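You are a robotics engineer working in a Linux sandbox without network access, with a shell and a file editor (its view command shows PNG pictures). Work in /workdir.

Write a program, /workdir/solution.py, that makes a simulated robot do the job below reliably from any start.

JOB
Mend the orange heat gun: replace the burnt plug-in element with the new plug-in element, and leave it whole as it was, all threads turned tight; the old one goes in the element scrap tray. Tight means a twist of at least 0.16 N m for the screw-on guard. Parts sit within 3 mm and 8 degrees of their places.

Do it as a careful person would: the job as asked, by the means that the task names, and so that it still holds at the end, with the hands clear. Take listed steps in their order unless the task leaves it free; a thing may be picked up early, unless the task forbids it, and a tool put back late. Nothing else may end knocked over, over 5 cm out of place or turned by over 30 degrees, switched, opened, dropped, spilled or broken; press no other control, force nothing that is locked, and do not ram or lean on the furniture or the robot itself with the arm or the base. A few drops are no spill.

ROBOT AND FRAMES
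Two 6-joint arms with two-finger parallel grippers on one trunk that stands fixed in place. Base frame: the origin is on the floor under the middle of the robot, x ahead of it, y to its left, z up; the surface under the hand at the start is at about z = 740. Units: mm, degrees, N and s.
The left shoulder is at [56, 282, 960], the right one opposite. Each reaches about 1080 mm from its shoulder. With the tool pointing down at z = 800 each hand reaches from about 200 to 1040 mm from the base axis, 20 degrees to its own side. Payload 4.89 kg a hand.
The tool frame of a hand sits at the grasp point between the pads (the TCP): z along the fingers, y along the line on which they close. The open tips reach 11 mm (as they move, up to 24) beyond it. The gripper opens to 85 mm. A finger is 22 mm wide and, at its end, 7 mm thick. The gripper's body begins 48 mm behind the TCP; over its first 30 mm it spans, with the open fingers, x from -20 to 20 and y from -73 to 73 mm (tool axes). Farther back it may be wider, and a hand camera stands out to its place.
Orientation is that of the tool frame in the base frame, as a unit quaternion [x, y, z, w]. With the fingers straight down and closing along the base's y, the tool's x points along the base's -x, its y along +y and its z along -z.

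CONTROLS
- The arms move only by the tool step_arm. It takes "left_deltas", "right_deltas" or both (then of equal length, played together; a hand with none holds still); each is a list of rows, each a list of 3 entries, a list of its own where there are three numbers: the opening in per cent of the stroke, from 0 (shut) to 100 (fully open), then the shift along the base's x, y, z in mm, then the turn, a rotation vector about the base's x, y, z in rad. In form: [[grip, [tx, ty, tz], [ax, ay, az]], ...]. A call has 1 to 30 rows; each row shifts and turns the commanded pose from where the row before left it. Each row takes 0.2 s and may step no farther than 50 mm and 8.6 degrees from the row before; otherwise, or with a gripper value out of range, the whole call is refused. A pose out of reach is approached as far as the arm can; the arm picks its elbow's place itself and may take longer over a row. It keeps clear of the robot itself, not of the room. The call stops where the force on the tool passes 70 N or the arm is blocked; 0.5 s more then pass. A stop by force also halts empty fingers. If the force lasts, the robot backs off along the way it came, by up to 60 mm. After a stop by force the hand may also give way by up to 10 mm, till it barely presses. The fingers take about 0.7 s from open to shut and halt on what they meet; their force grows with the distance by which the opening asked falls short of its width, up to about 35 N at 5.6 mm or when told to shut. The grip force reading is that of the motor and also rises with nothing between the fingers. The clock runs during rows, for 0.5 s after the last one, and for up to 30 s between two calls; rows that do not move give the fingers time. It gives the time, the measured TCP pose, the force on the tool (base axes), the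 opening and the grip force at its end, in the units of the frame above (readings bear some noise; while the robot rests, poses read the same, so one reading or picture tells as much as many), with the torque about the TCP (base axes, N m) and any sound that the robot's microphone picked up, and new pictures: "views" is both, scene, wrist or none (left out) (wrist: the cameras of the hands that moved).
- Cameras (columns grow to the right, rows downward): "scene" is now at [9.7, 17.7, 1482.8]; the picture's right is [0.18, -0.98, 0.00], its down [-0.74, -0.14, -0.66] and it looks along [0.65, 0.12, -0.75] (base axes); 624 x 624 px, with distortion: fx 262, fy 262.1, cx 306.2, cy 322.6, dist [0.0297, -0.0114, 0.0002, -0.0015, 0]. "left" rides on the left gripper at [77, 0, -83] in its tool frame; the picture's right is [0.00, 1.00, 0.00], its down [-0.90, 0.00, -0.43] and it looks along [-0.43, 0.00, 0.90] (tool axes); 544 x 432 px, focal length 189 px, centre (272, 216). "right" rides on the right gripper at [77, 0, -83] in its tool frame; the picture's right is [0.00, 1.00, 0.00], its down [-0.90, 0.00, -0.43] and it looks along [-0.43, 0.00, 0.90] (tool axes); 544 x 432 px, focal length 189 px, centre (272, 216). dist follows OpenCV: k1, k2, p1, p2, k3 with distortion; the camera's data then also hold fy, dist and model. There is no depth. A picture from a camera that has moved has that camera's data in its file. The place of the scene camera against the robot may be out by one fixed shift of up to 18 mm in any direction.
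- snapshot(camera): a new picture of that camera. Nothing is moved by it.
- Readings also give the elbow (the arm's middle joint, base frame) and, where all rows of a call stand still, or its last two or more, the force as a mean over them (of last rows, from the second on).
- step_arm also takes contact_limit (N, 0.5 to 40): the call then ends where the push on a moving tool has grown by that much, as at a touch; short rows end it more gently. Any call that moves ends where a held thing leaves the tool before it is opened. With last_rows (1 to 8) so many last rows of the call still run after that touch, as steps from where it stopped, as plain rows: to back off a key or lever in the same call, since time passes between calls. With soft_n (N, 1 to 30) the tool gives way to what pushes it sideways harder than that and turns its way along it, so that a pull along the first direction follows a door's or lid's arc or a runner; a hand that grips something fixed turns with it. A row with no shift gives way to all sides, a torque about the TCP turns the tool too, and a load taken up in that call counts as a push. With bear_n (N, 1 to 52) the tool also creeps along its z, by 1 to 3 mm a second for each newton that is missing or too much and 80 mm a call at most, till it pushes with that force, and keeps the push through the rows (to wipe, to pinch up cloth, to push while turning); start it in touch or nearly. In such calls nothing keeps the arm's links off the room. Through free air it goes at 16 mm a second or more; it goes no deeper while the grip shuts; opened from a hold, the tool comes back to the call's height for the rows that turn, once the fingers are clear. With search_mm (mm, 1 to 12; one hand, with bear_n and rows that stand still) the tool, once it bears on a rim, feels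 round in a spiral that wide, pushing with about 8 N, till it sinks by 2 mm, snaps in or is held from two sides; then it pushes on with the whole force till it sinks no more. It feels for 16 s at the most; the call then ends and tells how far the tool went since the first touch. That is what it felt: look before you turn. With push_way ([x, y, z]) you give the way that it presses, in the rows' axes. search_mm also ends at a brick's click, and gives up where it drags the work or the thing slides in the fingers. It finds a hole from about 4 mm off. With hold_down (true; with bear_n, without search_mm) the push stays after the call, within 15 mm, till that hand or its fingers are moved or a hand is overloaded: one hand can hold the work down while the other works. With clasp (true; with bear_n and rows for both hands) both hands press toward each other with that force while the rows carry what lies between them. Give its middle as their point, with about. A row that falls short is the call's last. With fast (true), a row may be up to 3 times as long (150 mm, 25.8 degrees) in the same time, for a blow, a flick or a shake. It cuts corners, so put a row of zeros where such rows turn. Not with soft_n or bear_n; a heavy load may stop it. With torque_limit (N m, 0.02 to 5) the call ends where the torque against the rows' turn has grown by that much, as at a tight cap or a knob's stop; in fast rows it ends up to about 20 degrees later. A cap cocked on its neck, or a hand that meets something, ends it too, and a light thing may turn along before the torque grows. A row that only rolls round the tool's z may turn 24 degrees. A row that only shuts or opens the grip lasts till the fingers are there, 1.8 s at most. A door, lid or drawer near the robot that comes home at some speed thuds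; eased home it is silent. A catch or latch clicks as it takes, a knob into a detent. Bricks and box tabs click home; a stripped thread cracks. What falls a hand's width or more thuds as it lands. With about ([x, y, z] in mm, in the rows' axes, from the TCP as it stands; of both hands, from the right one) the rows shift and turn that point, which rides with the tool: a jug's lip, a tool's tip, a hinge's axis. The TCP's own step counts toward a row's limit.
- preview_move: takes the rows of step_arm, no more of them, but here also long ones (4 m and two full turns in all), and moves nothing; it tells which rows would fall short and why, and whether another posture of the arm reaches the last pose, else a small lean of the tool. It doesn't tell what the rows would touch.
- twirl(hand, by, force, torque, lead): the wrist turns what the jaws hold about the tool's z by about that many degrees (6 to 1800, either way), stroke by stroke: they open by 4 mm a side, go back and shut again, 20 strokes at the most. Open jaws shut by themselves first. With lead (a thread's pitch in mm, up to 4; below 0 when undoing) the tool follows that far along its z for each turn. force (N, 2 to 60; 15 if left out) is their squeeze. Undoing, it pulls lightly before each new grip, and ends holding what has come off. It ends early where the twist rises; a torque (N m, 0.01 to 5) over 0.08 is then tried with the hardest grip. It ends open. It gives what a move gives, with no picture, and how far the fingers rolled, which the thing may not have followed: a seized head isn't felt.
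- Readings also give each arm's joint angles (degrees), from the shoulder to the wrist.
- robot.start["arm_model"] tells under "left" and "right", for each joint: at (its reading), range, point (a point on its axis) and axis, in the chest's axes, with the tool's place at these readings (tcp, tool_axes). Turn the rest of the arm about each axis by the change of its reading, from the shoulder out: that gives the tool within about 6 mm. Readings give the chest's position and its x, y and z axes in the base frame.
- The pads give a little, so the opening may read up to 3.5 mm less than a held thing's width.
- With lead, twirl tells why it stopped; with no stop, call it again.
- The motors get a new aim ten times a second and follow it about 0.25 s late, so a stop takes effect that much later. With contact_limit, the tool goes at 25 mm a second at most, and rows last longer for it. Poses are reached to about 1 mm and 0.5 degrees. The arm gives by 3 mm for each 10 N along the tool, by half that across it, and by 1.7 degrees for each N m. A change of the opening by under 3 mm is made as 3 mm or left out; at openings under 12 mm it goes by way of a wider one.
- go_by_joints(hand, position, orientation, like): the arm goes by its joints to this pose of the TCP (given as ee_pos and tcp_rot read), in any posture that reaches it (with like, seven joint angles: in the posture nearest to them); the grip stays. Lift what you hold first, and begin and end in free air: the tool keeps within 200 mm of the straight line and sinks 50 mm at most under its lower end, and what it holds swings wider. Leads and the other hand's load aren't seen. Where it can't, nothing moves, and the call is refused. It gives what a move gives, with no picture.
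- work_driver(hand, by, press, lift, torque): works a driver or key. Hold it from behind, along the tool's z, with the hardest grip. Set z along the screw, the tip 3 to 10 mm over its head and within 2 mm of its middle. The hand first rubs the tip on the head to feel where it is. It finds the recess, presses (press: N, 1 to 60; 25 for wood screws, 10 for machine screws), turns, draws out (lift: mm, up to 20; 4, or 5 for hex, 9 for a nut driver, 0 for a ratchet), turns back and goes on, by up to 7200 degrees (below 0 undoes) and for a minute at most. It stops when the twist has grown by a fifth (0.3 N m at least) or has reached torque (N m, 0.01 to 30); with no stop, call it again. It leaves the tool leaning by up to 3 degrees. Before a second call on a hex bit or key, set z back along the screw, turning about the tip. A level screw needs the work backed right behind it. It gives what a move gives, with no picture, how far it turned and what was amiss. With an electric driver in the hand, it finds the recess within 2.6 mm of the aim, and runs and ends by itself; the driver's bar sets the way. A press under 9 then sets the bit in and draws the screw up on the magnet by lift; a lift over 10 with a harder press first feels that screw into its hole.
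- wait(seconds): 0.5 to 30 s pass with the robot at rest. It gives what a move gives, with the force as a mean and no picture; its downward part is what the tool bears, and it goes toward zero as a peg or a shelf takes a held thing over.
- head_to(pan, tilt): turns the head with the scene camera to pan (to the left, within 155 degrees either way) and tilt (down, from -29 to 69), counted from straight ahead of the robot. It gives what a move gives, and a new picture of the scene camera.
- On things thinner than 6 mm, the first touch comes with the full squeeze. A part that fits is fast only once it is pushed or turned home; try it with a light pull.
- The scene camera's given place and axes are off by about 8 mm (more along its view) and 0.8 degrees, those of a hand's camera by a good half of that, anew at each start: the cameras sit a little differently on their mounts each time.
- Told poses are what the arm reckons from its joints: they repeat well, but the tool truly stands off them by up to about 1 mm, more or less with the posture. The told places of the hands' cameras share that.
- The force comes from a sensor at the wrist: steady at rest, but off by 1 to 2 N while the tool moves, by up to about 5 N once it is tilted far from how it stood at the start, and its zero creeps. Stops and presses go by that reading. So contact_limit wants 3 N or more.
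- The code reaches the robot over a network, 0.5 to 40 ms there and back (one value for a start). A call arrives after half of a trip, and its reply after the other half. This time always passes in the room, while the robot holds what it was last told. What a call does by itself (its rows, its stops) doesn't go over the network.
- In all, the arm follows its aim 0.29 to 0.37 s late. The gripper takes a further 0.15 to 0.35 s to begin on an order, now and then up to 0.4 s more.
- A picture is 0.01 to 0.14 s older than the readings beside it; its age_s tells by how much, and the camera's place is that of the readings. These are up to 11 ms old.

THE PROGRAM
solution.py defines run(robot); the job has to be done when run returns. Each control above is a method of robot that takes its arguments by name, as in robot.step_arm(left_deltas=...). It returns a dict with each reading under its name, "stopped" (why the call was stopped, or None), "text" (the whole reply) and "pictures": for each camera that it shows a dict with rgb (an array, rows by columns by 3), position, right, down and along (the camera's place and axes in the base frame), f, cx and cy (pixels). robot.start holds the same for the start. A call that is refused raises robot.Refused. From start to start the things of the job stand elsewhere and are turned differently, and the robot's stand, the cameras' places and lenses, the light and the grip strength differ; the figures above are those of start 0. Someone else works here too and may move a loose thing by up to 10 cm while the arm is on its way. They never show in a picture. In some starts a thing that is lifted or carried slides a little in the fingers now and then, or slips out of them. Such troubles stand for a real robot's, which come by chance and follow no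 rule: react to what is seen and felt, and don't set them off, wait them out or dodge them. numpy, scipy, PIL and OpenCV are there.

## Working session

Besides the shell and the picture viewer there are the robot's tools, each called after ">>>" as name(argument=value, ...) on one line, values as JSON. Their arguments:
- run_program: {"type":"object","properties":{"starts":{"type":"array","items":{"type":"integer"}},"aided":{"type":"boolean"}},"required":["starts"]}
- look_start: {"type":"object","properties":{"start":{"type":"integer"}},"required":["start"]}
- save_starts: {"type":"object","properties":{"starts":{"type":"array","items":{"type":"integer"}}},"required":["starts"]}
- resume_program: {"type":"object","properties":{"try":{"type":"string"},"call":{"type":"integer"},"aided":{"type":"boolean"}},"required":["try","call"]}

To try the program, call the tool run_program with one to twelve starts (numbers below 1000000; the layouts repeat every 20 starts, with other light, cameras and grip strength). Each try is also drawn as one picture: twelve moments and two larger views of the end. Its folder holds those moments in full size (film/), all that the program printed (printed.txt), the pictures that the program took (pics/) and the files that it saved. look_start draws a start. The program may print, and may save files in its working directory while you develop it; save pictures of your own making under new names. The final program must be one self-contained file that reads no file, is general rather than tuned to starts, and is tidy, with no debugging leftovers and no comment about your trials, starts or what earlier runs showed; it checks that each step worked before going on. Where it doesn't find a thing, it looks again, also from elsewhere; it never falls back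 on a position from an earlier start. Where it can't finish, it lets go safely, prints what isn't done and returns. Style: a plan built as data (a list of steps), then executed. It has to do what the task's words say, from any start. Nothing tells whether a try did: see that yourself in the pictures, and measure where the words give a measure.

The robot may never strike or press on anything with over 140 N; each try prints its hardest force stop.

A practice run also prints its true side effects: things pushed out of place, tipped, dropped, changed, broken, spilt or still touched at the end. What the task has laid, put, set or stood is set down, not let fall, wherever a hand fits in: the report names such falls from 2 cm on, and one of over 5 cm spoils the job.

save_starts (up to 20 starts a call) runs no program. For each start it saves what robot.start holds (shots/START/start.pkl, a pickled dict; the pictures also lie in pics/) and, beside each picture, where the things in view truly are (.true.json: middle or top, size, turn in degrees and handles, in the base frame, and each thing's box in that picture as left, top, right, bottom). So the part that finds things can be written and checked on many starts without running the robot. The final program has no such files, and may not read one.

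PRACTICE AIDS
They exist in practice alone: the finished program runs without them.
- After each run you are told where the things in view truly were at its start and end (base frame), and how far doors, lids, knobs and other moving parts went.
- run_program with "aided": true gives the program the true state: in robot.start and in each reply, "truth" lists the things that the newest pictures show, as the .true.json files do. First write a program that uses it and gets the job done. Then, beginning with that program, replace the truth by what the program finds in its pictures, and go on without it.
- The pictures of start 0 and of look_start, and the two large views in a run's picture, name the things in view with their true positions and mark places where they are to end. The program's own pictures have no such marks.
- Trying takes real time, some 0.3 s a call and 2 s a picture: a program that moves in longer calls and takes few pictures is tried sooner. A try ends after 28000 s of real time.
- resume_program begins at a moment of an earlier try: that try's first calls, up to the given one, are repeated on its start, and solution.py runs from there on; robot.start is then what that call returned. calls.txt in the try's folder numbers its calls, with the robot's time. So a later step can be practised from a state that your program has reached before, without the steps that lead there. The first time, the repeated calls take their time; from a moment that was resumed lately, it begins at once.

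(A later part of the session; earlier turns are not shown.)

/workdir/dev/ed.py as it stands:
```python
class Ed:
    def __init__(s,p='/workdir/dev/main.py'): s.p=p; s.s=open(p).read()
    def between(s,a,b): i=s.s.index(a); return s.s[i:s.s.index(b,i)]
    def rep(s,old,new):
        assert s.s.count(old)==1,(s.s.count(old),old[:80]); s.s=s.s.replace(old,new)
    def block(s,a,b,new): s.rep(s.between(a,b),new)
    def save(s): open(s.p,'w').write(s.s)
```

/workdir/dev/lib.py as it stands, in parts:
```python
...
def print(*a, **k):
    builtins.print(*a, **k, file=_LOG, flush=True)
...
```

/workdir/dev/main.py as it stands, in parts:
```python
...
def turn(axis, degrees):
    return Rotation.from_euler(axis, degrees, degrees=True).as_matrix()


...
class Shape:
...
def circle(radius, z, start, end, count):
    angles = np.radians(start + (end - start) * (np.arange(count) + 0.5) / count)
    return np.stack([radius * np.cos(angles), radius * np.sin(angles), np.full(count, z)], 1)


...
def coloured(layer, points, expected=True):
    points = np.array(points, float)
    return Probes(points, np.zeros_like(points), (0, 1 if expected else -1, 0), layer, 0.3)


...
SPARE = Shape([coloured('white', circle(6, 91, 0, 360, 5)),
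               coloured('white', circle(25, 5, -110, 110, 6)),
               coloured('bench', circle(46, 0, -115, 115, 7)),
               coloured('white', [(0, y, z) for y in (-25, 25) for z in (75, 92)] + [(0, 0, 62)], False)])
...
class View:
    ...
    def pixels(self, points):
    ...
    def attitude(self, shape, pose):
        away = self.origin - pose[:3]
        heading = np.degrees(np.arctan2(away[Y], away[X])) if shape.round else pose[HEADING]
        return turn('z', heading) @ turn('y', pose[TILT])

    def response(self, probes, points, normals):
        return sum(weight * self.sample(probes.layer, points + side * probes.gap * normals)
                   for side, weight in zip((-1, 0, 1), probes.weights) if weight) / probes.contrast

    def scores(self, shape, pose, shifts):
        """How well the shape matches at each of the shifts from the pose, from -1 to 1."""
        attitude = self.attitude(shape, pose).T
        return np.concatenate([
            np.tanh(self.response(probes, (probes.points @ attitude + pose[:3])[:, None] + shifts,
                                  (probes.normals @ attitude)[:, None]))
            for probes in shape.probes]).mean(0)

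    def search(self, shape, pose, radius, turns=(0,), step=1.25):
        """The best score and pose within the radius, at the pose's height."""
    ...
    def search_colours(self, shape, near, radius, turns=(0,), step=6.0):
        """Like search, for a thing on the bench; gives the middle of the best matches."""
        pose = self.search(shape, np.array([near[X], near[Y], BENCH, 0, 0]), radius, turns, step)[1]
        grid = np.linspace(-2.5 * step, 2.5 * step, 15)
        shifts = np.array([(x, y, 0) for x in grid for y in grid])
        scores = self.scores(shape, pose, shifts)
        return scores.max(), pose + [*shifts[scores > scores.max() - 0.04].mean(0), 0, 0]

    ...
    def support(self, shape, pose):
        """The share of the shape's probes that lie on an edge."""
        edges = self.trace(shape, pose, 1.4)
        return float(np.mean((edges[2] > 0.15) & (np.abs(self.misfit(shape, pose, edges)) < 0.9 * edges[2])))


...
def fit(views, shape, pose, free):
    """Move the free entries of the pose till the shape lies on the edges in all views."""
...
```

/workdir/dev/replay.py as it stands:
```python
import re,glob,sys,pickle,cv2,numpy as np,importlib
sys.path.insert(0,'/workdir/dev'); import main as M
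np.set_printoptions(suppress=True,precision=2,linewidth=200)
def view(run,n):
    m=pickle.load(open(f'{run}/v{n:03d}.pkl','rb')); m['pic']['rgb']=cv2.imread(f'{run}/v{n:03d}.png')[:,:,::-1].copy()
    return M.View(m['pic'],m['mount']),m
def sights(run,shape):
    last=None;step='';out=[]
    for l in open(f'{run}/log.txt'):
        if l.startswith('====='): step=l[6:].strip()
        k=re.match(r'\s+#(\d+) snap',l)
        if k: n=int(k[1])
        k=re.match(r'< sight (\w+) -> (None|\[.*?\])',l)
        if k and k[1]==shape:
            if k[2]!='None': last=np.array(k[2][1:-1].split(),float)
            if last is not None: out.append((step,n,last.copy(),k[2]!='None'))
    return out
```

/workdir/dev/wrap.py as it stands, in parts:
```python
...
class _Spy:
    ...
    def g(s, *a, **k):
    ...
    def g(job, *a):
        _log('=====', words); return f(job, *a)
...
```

View /workdir/pics/f17.png

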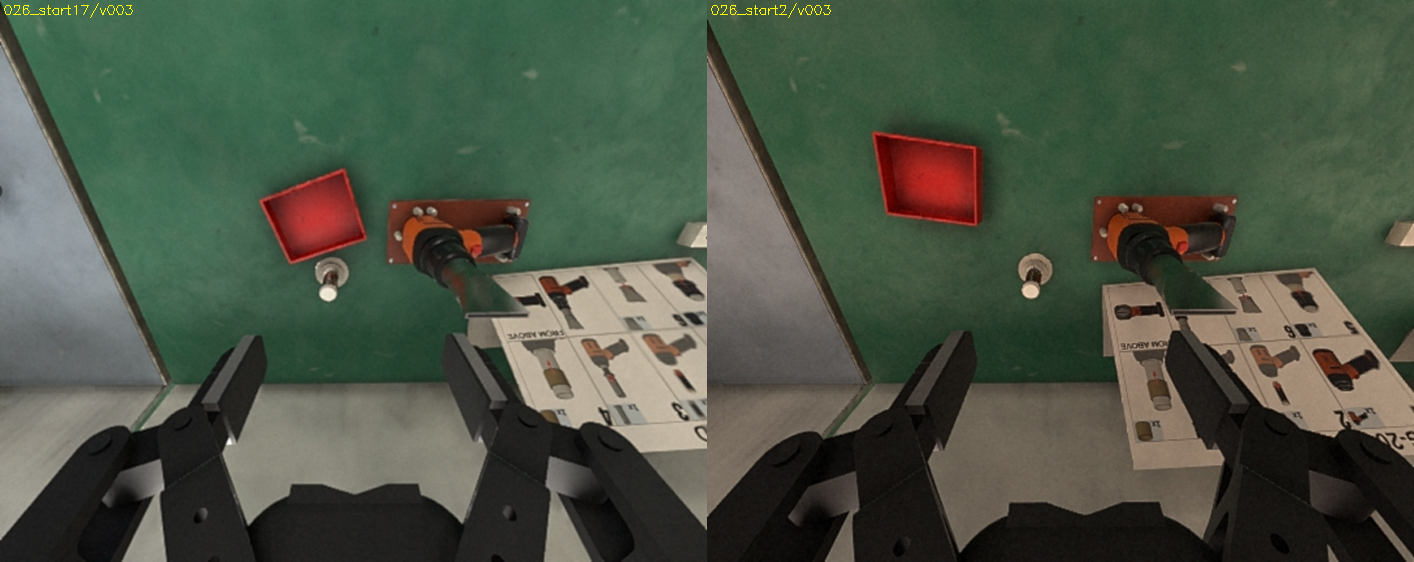

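```bash
cd /workdir/dev; cp main.py main_v2.py; python3 - <<'E'
from ed import Ed
e=Ed()
e.block("SPARE = Shape(","TRAY = Shape(",'''SPARE = Shape([coloured('white', circle(6, 91, 0, 360, 7)),
               coloured('white', circle(24, 5, -110, 110, 6)),
               coloured('backdrop', circle(46, 0, -130, 130, 8)),
               coloured('backdrop', [*circle(30, 91, 80, 280, 6), (0, -26, 65), (0, 26, 65)]),
               coloured('white', [(0, 0, 62)], False)])
''')
e.rep("""        self.layers = {name: 2""","""        colours['backdrop'] = bench | colours['red']
        self.layers = {name: 2""")
e.save()
E
cat > t3.py <<'E'
from replay import *
def test(name,v,e,g):
    s,p=v.search_colours(M.SPARE,e,20,step=4)
    grid=np.arange(-420,420,4.); sh=np.array([(x,y,0) for x in grid for y in grid]); 
    best=-1
    for cx in range(-360,361,120):
      for cy in range(-360,361,120):
        c=np.array([g[0]+cx,g[1]+cy,740,0,0.]); loc=np.array([(x,y,0) for x in np.arange(-60,60,4.) for y in np.arange(-60,60,4.)])
        sc=v.scores(M.SPARE,c,loc); sc[np.hypot(*(loc[:,:2]+c[:2]-e[:2]).T)<50]=-1
        if sc.max()>best: best=sc.max(); bp=loc[sc.argmax(),:2]+c[:2]
    A=v.attitude(M.SPARE,p).T
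    parts=[np.tanh(v.response(q,(q.points@A+p[:3])[:,None],(q.normals@A)[:,None])).mean() for q in M.SPARE.probes]
    print(name,e[:2],'%.2f'%s,p[:2],np.array(parts),'| false %.2f'%best,bp)
for run in sorted(glob.glob('/workdir/runs/02[46]_*')):
    v,m=view(run,3)
    T={o['name']:o for o in m['truth'] if 'centre' in o}
    test(run[-11:],v,np.array([o for k,o in T.items() if 'new p' in k][0]['centre']),T['wide nozzle']['centre'])
E
python3 t3.py
```

```text
/024_start1 [680. -50.] 1.00 [680.12 -44.04] [1.   0.91 1.   1.   1.  ] | false 0.31 [616. -40.]
024_start16 [780.   0.] 1.00 [776.9    0.43] [1. 1. 1. 1. 1.] | false 0.50 [700. 578.]
/024_start2 [680. -50.] 0.78 [675.33 -42.  ] [ 1.   -0.6   1.    0.75  1.  ] | false 0.31 [704. 464.]
/024_start5 [680.  50.] 1.00 [673.32  46.7 ] [1. 1. 1. 1. 1.] | false 0.57 [584. 632.]
026_start11 [680. -50.] 1.00 [675.86 -46.27] [1. 1. 1. 1. 1.] | false 0.51 [592. 528.]
026_start13 [680.  50.] 1.00 [669.81  49.19] [1. 1. 1. 1. 1.] | false 0.47 [584. 628.]
026_start14 [ 680. -100.] 1.00 [ 672.71 -100.36] [1.   0.99 1.   1.   1.  ] | false 0.49 [588. 478.]
026_start15 [ 730. -100.] 0.99 [726.29 -93.86] [1.   0.99 1.   1.   0.99] | false 0.50 [646. 474.]
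026_start17 [ 730. -100.] 0.84 [729.29 -92.71] [1.   0.16 1.   1.   1.  ] | false 0.47 [626. 478.]
/026_start2 [680. -50.] 0.75 [675.45 -46.26] [ 1.   -0.55  1.    1.    1.  ] | false 0.33 [704. 464.]
/026_start4 [ 680. -100.] 0.99 [ 670.86 -102.  ] [1.   0.99 1.   1.   1.  ] | false 0.41 [588. 486.]
/026_start5 [680.  50.] 1.00 [673.32  46.7 ] [1. 1. 1. 1. 1.] | false 0.57 [584. 632.]
```

```bash
cd /workdir/dev; cat > t4.py <<'E'
from replay import *
import json
def hsv(v,pts):
    rgb=cv2.GaussianBlur(np.asarray(v.picture['rgb'],np.float32),(0,0),0.6)
    H=cv2.cvtColor(rgb/255,cv2.COLOR_RGB2HSV); b=v.layers['bench']>0; lev=np.median(H[...,2][b])
    px=np.round(v.pixels(pts)).astype(int)
    if (px<0).any() or (px[:,0]>=H.shape[1]).any() or (px[:,1]>=H.shape[0]).any(): return None
    h=np.median(H[px[:,1],px[:,0]],0); return np.array([h[0],h[1],h[2]/lev])
for run in sorted(glob.glob('/workdir/runs/02[46]_*')):
    v,m=view(run,3)
    T={o['name']:o for o in m['truth'] if 'centre' in o}
    e=np.array([o for k,o in T.items() if 'new p' in k][0]['centre'])
    s,p=v.search_colours(M.SPARE,e,20,step=4); A=v.attitude(M.SPARE,p).T
    print(run[-11:],[hsv(v,q.points@A+p[:3]) for q in M.SPARE.probes[:3]])
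E
python3 t4.py; ls ../shots/0 ../shots/0/pics
```

```text
/024_start1 [array([47.15,  0.15,  2.06], dtype=float32), array([48.32,  0.18,  1.43], dtype=float32), array([141.9 ,   0.36,   0.82], dtype=float32)]
024_start16 [array([52.99,  0.08,  2.18], dtype=float32), array([31.52,  0.23,  1.65], dtype=float32), array([126.11,   0.26,   0.9 ], dtype=float32)]
/024_start2 [array([30.4 ,  0.25,  2.63], dtype=float32), array([30.51,  0.31,  1.68], dtype=float32), array([112.55,   0.28,   0.87], dtype=float32)]
/024_start5 [array([39.94,  0.11,  2.46], dtype=float32), array([40.01,  0.17,  1.63], dtype=float32), array([141.6 ,   0.32,   0.9 ], dtype=float32)]
026_start11 [array([34.94,  0.12,  2.47], dtype=float32), array([33.94,  0.21,  1.59], dtype=float32), array([133.88,   0.29,   0.94], dtype=float32)]
026_start13 [array([52.16,  0.12,  2.24], dtype=float32), array([47.7 ,  0.2 ,  1.54], dtype=float32), array([134.2 ,   0.35,   0.88], dtype=float32)]
026_start14 [array([35.69,  0.18,  2.45], dtype=float32), array([34.37,  0.24,  1.59], dtype=float32), array([127.01,   0.27,   0.92], dtype=float32)]
026_start15 [array([58.63,  0.06,  2.3 ], dtype=float32), array([47.61,  0.13,  1.4 ], dtype=float32), array([151.13,   0.38,   0.87], dtype=float32)]
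026_start17 [array([42.71,  0.12,  2.31], dtype=float32), array([34.57,  0.19,  1.34], dtype=float32), array([135.02,   0.3 ,   0.81], dtype=float32)]
/026_start2 [array([30.23,  0.25,  2.63], dtype=float32), array([29.96,  0.31,  1.73], dtype=float32), array([114.27,   0.28,   0.86], dtype=float32)]
/026_start4 [array([40.47,  0.19,  2.36], dtype=float32), array([40.  ,  0.27,  1.66], dtype=float32), array([124.33,   0.3 ,   0.91], dtype=float32)]
/026_start5 [array([40.22,  0.11,  2.46], dtype=float32), array([40.31,  0.17,  1.63], dtype=float32), array([141.6 ,   0.32,   0.9 ], dtype=float32)]
../shots/0:
pics
start.pkl

../shots/0/pics:
000_left.json
000_left.png
000_left.true.json
000_right.json
000_right.png
000_right.true.json
000_scene.json
000_scene.png
000_scene.true.json
```

```bash
cd /workdir/dev; cat > t5.py <<'E'
from replay import *
# in-hand slot: search
for run in sorted(glob.glob('/workdir/runs/02[46]_*')):
    L=open(run+'/log.txt').read().split('\n'); out=''
    for i,l in enumerate(L):
        k=re.match(r'\s+#(\d+) snap',l)
        if k: n=int(k[1])
        k=re.match(r'< fit_in_hand view -> \[(.*?)\] T\[nozzle \[.*?\] top (\d+).*expected \[(.*?)\] bias \[(.*?)\]',l)
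        if k:
            e,b=np.array(k[3].split(),float),np.array(k[4].split(),float)
            v,m=view(run,n)
            s,p=v.search(M.SLOT,e,12,(0,),0.5); q=M.fit([v],M.SLOT,p,(0,1))
            out+=('\n  ' if not b.any() else '')+f' n{n} dz={int(k[2])-e[2]:+.0f} s={s:.2f} {(p-e)[:2]} {(q-e)[:2]} sup {v.support(M.SLOT,q):.2f} |'
    print(run[-11:],out)
E
python3 t5.py; cd ..; for r in runs/024_start1 runs/024_start16 runs/026_start{5,11,13,14}; do echo $r; awk '/===== plug the new/,0' $r/log.txt | grep -E "^> lower_onto|step_\*.*TOUCH" | cut -c1-110 | awk '/lower_onto/{printf "\n%s", $0} /TOUCH/{printf " | %s", $7}' ; echo; done
```

```text
/024_start1 
   n55 dz=-2 s=0.77 [-1.5  5. ] [-1.44  6.02] sup 0.71 | n71 dz=-1 s=0.85 [-1.  -1.5] [-1.39 -0.87] sup 0.78 |
   n307 dz=-1 s=0.84 [-0.5 -1. ] [-1.01 -0.21] sup 0.81 | n312 dz=-1 s=0.86 [-0.5 -1. ] [-0.95 -0.28] sup 0.79 |
024_start16 
   n49 dz=-2 s=0.81 [-0.5  0.5] [-0.03 -0.41] sup 0.82 | n64 dz=-2 s=0.97 [ 0.5 -2.5] [ 0.36 -1.36] sup 0.90 |
   n273 dz=-1 s=0.98 [-0.5  1. ] [-0.18  0.35] sup 0.97 | n278 dz=-1 s=0.99 [-0.5  0.5] [-0.01  0.06] sup 1.00 |
/024_start2 
   n52 dz=-1 s=0.75 [1. 4.] [1.14 3.95] sup 0.72 | n68 dz=-1 s=0.78 [1.  4.5] [1.25 4.21] sup 0.74 |
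/024_start5 
   n49 dz=+0 s=0.83 [-1.   4.5] [-1.27  4.95] sup 0.67 | n66 dz=+1 s=0.86 [-1.   0.5] [-1.25  0.7 ] sup 0.79 |
026_start11 
   n46 dz=-1 s=0.69 [0. 1.] [0.28 0.28] sup 0.65 | n61 dz=-0 s=0.76 [0.5 1.5] [0.4  1.09] sup 0.75 |
   n259 dz=-1 s=0.77 [0.5 1. ] [0.48 0.37] sup 0.81 | n264 dz=-0 s=0.79 [0.  0.5] [ 0.32 -0.13] sup 0.81 |
026_start13 
   n54 dz=-0 s=0.75 [-1.5 -2.5] [-1.75 -2.46] sup 0.68 | n70 dz=+1 s=0.78 [-1.5 -2.5] [-1.79 -2.26] sup 0.69 |
   n275 dz=-0 s=0.78 [-1.5 -1.5] [-1.71 -2.31] sup 0.74 | n280 dz=+3 s=0.61 [-2.  1.] [-2.13  1.36] sup 0.60 | n284 dz=+3 s=0.66 [-2.5  1.5] [-2.17  1.71] sup 0.62 |
   n305 dz=-0 s=0.77 [-1.  -2.5] [-1.23 -2.47] sup 0.69 | n310 dz=-10 s=0.75 [-1.  -8.5] [-1.45 -7.29] sup 0.49 | n315 dz=-8 s=0.83 [-1.  -9.5] [-1.06 -8.5 ] sup 0.40 | n319 dz=-9 s=0.78 [-1.5 -8.5] [-1.72 -8.35] sup 0.40 |
   n342 dz=-0 s=0.73 [-1. -2.] [-1.29  0.45] sup 0.67 | n347 dz=-0 s=0.72 [-1. -2.] [-1.46  0.62] sup 0.64 |
026_start14 
   n46 dz=+0 s=0.64 [ 1.  -0.5] [0.76 0.34] sup 0.69 | n62 dz=+0 s=0.83 [1.  0.5] [0.89 0.42] sup 0.75 |
   n261 dz=+0 s=0.83 [1.5 1. ] [1.16 1.09] sup 0.72 | n266 dz=+1 s=0.81 [1. 2.] [0.91 1.73] sup 0.75 |
026_start15 
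   n49 dz=-3 s=0.55 [ 0.5 -2. ] [ 0.39 -1.93] sup 0.57 |
026_start17 
/026_start2 
   n46 dz=-1 s=0.72 [1.5 1. ] [1.24 0.86] sup 0.67 | n62 dz=-0 s=0.82 [1.  1.5] [1.13 1.16] sup 0.74 |
/026_start4 
   n47 dz=-1 s=0.53 [-1.   2.5] [-1.    0.72] sup 0.50 | n62 dz=-1 s=0.84 [-1.  1.] [-1.24  0.58] sup 0.82 |
/026_start5 
   n47 dz=-0 s=0.83 [-1.   5.5] [-1.36  6.36] sup 0.69 | n63 dz=+0 s=0.91 [-1.   0.5] [-1.4   0.68] sup 0.82 |
   n262 dz=-0 s=0.92 [-1.  1.] [-0.99  1.05] sup 0.88 | n267 dz=+1 s=0.84 [-1.5  2. ] [-1.51  2.01] sup 0.74 |
runs/024_start1

> lower_onto new element [597.76 118.75 963.31 -82.66 0. ]
> lower_onto new element [597.89 118.7 963.31 -82.66 0. ]
> lower_onto outlet tube [597.88 118.68 981.31 -82.66 0. ]
> lower_onto guard [597.62 118.45 928.31 -82.66 0. ]
> lower_onto nozzle [ 598.05 118.65 1021.31 -82.66 0. ]
runs/024_start16

> lower_onto new element [699.39 168.36 963.26 -82.43 0. ]
> lower_onto outlet tube [699.64 167.83 981.26 -82.43 0. ]
> lower_onto guard [699.77 167.36 928.26 -82.43 0. ]
> lower_onto nozzle [ 699.32 168.01 1021.26 -82.43 0. ]
runs/026_start5

> lower_onto new element [597.85 219.81 962.2 -82.66 0. ]
> lower_onto outlet tube [598.35 219.72 980.2 -82.66 0. ]
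> lower_onto guard [598.42 219.42 927.2 -82.66 0. ]
> lower_onto nozzle [ 598.17 219.74 1020.2 -82.66 0. ]
runs/026_start11

> lower_onto new element [599.41 121.43 962.66 -82.45 0. ]
> lower_onto outlet tube [599.74 121.47 980.66 -82.45 0. ]
> lower_onto guard [599.78 120.83 927.66 -82.45 0. ]
> lower_onto nozzle [ 599.79 121.22 1020.66 -82.45 0. ]
runs/026_start13

> lower_onto new element [596.89 219.92 962.34 -82.45 0. ]
> lower_onto outlet tube [597.24 220.11 980.34 -82.45 0. ]
> lower_onto guard [596.73 220.27 927.34 -82.45 0. ]
> lower_onto nozzle [ 596.68 219.53 1020.34 -82.45 0. ]
> lower_onto nozzle [ 597.05 220.01 1020.34 -82.45 0. ]
> lower_onto nozzle [ 596.7 220.04 1020.34 -82.45 0. ]
runs/026_start14

> lower_onto new element [600.58 69.27 961.73 -82.11 0. ]
> lower_onto outlet tube [601.01 69.15 979.73 -82.11 0. ]
> lower_onto guard [601.7 69.2 926.73 -82.11 0. ]
> lower_onto nozzle [ 601.72 68.76 1019.73 -82.11 0. ]
```

```bash
cd /workdir/dev; cat > t5.py <<'E'
from replay import *
tiles=[]
for run in sorted(glob.glob('/workdir/runs/02[46]_*')):
    L=open(run+'/log.txt').read().split('\n'); out=''
    for i,l in enumerate(L):
        k=re.match(r'\s+#(\d+) snap',l)
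        if k: n=int(k[1])
        k=re.match(r'< fit_in_hand view -> \[(.*?)\] T\[nozzle \[.*?\] top (\d+).*expected \[(.*?)\] bias \[(.*?)\]',l)
        if k:
            e,b=np.array(k[3].split(),float),np.array(k[4].split(),float)
            v,m=view(run,n)
            end=e[:3]+M.turn('z',e[3]-7.5)@[24,0,0]
            if not b.any():
                c=np.round(v.pixels(end)).astype(int); ref=v.layers['light'][c[1]-14:c[1]+15,c[0]-9:c[0]+10].copy(); out+='\n  '
            else:
                w=v.layers['light'][c[1]-14-30:c[1]+15+30,c[0]-9-12:c[0]+10+12]
                r=cv2.matchTemplate(w,ref,cv2.TM_CCOEFF_NORMED); y,x=np.unravel_index(r.argmax(),r.shape)
                out+=f' n{n} dz={int(k[2])-e[2]:+.0f} ({x-12},{y-30}) {r.max():.2f} at0 {r[29:32,11:14].max():.2f} |'
            t=v.picture['rgb'][c[1]-35:c[1]+35,c[0]-25:c[0]+25,::-1].copy(); t=cv2.resize(t,None,fx=2,fy=2,interpolation=cv2.INTER_CUBIC)
            cv2.putText(t,f'{run[-2:]}:{n}'+('' if b.any() else 'R'),(2,12),0,0.4,(0,255,255)); tiles.append(t)
    print(run[-11:],out)
while len(tiles)%12: tiles.append(tiles[0]*0)
cv2.imwrite('/workdir/pics/slotends.png',np.vstack([np.hstack(tiles[i:i+12]) for i in range(0,len(tiles),12)]))
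E
python3 t5.py; cd ..; for r in runs/024_start1 runs/024_start16 runs/026_start{5,11,13,14}; do echo -n $r; awk '/===== plug the new/,0' $r/log.txt | grep -E "^> lower_onto|step_\*.*TOUCH" | tr -d '[]' | awk '/lower_onto/{printf "\n  %s seat %s:", $3, $(NF-2)} /TOUCH/{printf " %s", $7}' ; echo; done
```

```text
/024_start1 
   n71 dz=-1 (0,1) 0.91 at0 0.91 |
   n312 dz=-1 (0,0) 0.89 at0 0.89 |
024_start16 
   n64 dz=-2 (0,0) 0.99 at0 0.99 |
   n278 dz=-1 (0,0) 0.97 at0 0.97 |
/024_start2 
   n68 dz=-1 (0,0) 0.98 at0 0.98 |
/024_start5 
   n66 dz=+1 (0,0) 0.84 at0 0.84 |
026_start11 
   n61 dz=-0 (0,0) 0.97 at0 0.97 |
   n264 dz=-0 (0,0) 0.96 at0 0.96 |
026_start13 
   n70 dz=+1 (0,0) 0.87 at0 0.87 |
   n280 dz=+3 (2,9) 0.85 at0 0.49 | n284 dz=+3 (2,9) 0.94 at0 0.37 |
   n310 dz=-10 (4,-14) 0.49 at0 0.30 | n315 dz=-8 (4,-18) 0.55 at0 0.32 | n319 dz=-9 (5,-23) 0.59 at0 0.28 |
   n347 dz=-0 (0,0) 0.87 at0 0.87 |
026_start14 
   n62 dz=+0 (0,0) 0.97 at0 0.97 |
   n266 dz=+1 (0,0) 0.93 at0 0.93 |
026_start15 
  
026_start17 
/026_start2 
   n62 dz=-0 (0,0) 0.96 at0 0.96 |
/026_start4 
   n62 dz=-1 (0,0) 0.91 at0 0.91 |
/026_start5 
   n63 dz=+0 (0,0) 0.89 at0 0.89 |
   n267 dz=+1 (0,0) 0.82 at0 0.82 |
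runs/024_start1
  new seat 963.31: 826.1
  new seat 963.31: 957.2
  outlet seat 981.31: 966.6
  guard seat 928.31: 944.5
  nozzle seat 1021.31: 997.6
runs/024_start16
  new seat 963.26: 957.7
  outlet seat 981.26: 966.4
  guard seat 928.26: 942.1
  nozzle seat 1021.26: 998.0
runs/026_start5
  new seat 962.2: 956.4
  outlet seat 980.2: 965.0
  guard seat 927.2: 941.3
  nozzle seat 1020.2: 996.3
runs/026_start11
  new seat 962.66: 956.8
  outlet seat 980.66: 965.5
  guard seat 927.66: 942.0
  nozzle seat 1020.66: 996.7
runs/026_start13
  new seat 962.34: 956.9
  outlet seat 980.34: 967.7
  guard seat 927.34: 941.8
  nozzle seat 1020.34: 762.6
  nozzle seat 1020.34: 1008.6 775.3
  nozzle seat 1020.34: 998.3
runs/026_start14
  new seat 961.73: 956.0
  outlet seat 979.73: 964.9
  guard seat 926.73: 940.7
  nozzle seat 1019.73: 996.4
```

View /workdir/pics/slotends.png

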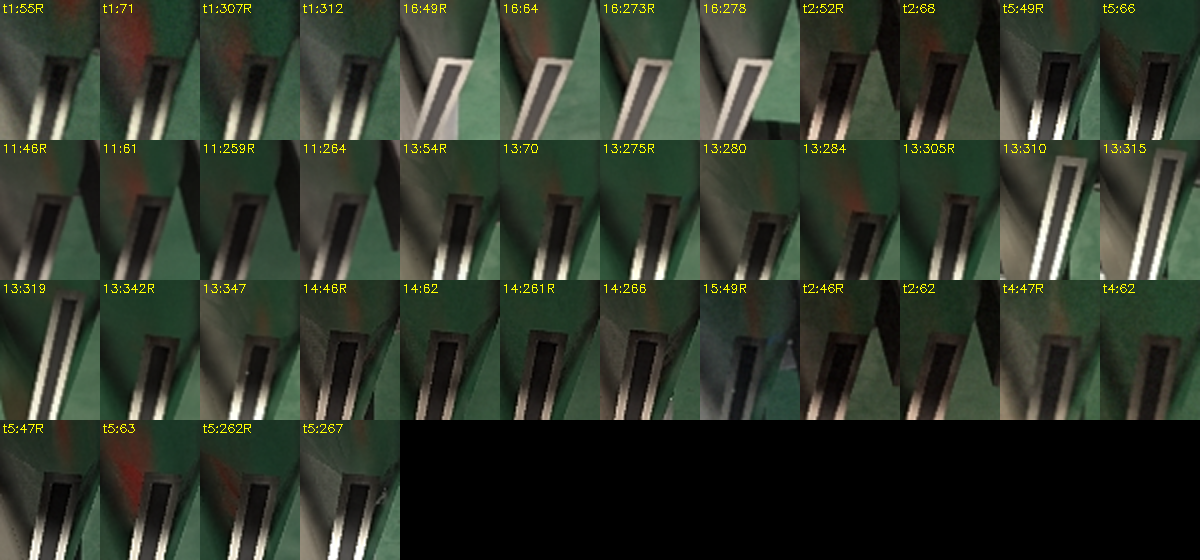

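```bash
cd /workdir/dev; cat > t5.py <<'E'
from replay import *
tiles=[]
R={'tube':16.5,'guard':20,'burnt':13,'new':13}
res={k:'' for k in R}
for run in sorted(glob.glob('/workdir/runs/02[46]_*')):
    L=open(run+'/log.txt').read().split('\n'); ref=None
    for i,l in enumerate(L):
        k=re.match(r'\s+#(\d+) snap',l)
        if k: n=int(k[1])
        if l.startswith('====='): ref=None
        k=re.match(r'< fit_in_hand view -> \[(.*?)\] T\[(tube|guard|burnt|new).*? top (\d+) yaw \S+ tilt (\d+).*expected \[(.*?)\] bias \[(.*?)\]',l)
        if k:
            e,b=np.array(k[5].split(),float),np.array(k[6].split(),float)
            v,m=view(run,n)
            end=e[:3]+M.turn('z',e[3])@[R[k[2]],0,0]
            if not b.any():
                c=np.round(v.pixels(end)).astype(int); ref=v.layers['light'][c[1]-12:c[1]+13,c[0]-12:c[0]+13].copy()
            elif ref is not None:
                w=v.layers['light'][c[1]-12-25:c[1]+13+25,c[0]-12-6:c[0]+13+6]
                r=cv2.matchTemplate(w,ref,cv2.TM_CCOEFF_NORMED); y,x=np.unravel_index(r.argmax(),r.shape)
                res[k[2]]+=f' {run[-2:]}:{n} dz={int(k[3])-e[2]:+.0f} t{k[4]} ({x-6},{y-25}) {r.max():.2f}/{r[24:27,5:8].max():.2f} |'
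            else: continue
            t=v.picture['rgb'][c[1]-25:c[1]+25,c[0]-25:c[0]+25,::-1].copy(); t=cv2.resize(t,None,fx=1.6,fy=1.6,interpolation=cv2.INTER_CUBIC)
            cv2.putText(t,f'{run[-2:]}:{n}'+('' if b.any() else 'R'),(2,12),0,0.4,(0,255,255)); tiles.append(t)
for k in res: print(k,res[k],'\n')
while len(tiles)%16: tiles.append(tiles[0]*0)
cv2.imwrite('/workdir/pics/slotends.png',np.vstack([np.hstack(tiles[i:i+16]) for i in range(0,len(tiles),16)]))
E
python3 t5.py
```

```text
tube  t1:248 dz=-1 t0 (1,0) 0.99/0.99 | 16:212 dz=-1 t0 (0,0) 1.00/1.00 | 11:198 dz=-0 t0 (-1,0) 0.97/0.97 | 13:209 dz=-1 t0 (0,-2) 0.94/0.90 | 14:201 dz=+1 t0 (0,0) 0.99/0.99 | t2:199 dz=-1 t0 (0,0) 0.99/0.99 | t4:201 dz=-1 t0 (-3,0) 0.97/0.96 | t5:202 dz=+0 t0 (0,0) 0.99/0.99 | 

guard  t1:276 dz=-4 t0 (-1,-2) 0.84/0.82 | 16:243 dz=-1 t0 (0,0) 1.00/1.00 | 11:228 dz=-1 t1 (-1,9) 0.77/0.71 | 13:244 dz=-0 t0 (-2,0) 0.81/0.81 | 14:230 dz=-0 t0 (-4,9) 0.90/0.70 | t2:227 dz=-1 t0 (1,6) 0.71/0.41 | t2:232 dz=-1 t0 (6,6) 0.75/0.55 | t2:237 dz=-1 t0 (6,14) 0.57/-0.65 | t2:241 dz=-1 t0 (1,11) 0.64/-0.59 | t4:229 dz=-1 t0 (-1,11) 0.91/0.62 | t4:234 dz=-1 t0 (6,18) 0.66/-0.60 | t4:237 dz=-0 t1 (0,19) 0.65/-0.57 | t5:232 dz=-0 t0 (-6,3) 0.83/0.79 | 

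burnt  

new  t1:180 dz=-2 t0 (-3,-2) 0.84/0.70 | t1:184 dz=-3 t0 (-3,-2) 0.85/0.70 | t1:210 dz=-0 t1 (0,0) 0.99/0.99 | 16:174 dz=-1 t0 (-1,0) 0.98/0.98 | 11:162 dz=-0 t0 (0,0) 0.98/0.98 | 13:173 dz=+0 t0 (-1,0) 0.96/0.96 | 14:165 dz=+0 t1 (0,0) 0.98/0.98 | t2:163 dz=+0 t1 (0,0) 0.97/0.97 | t4:164 dz=-1 t0 (-1,0) 0.96/0.96 | t5:166 dz=+0 t0 (0,0) 0.97/0.97 | 
```

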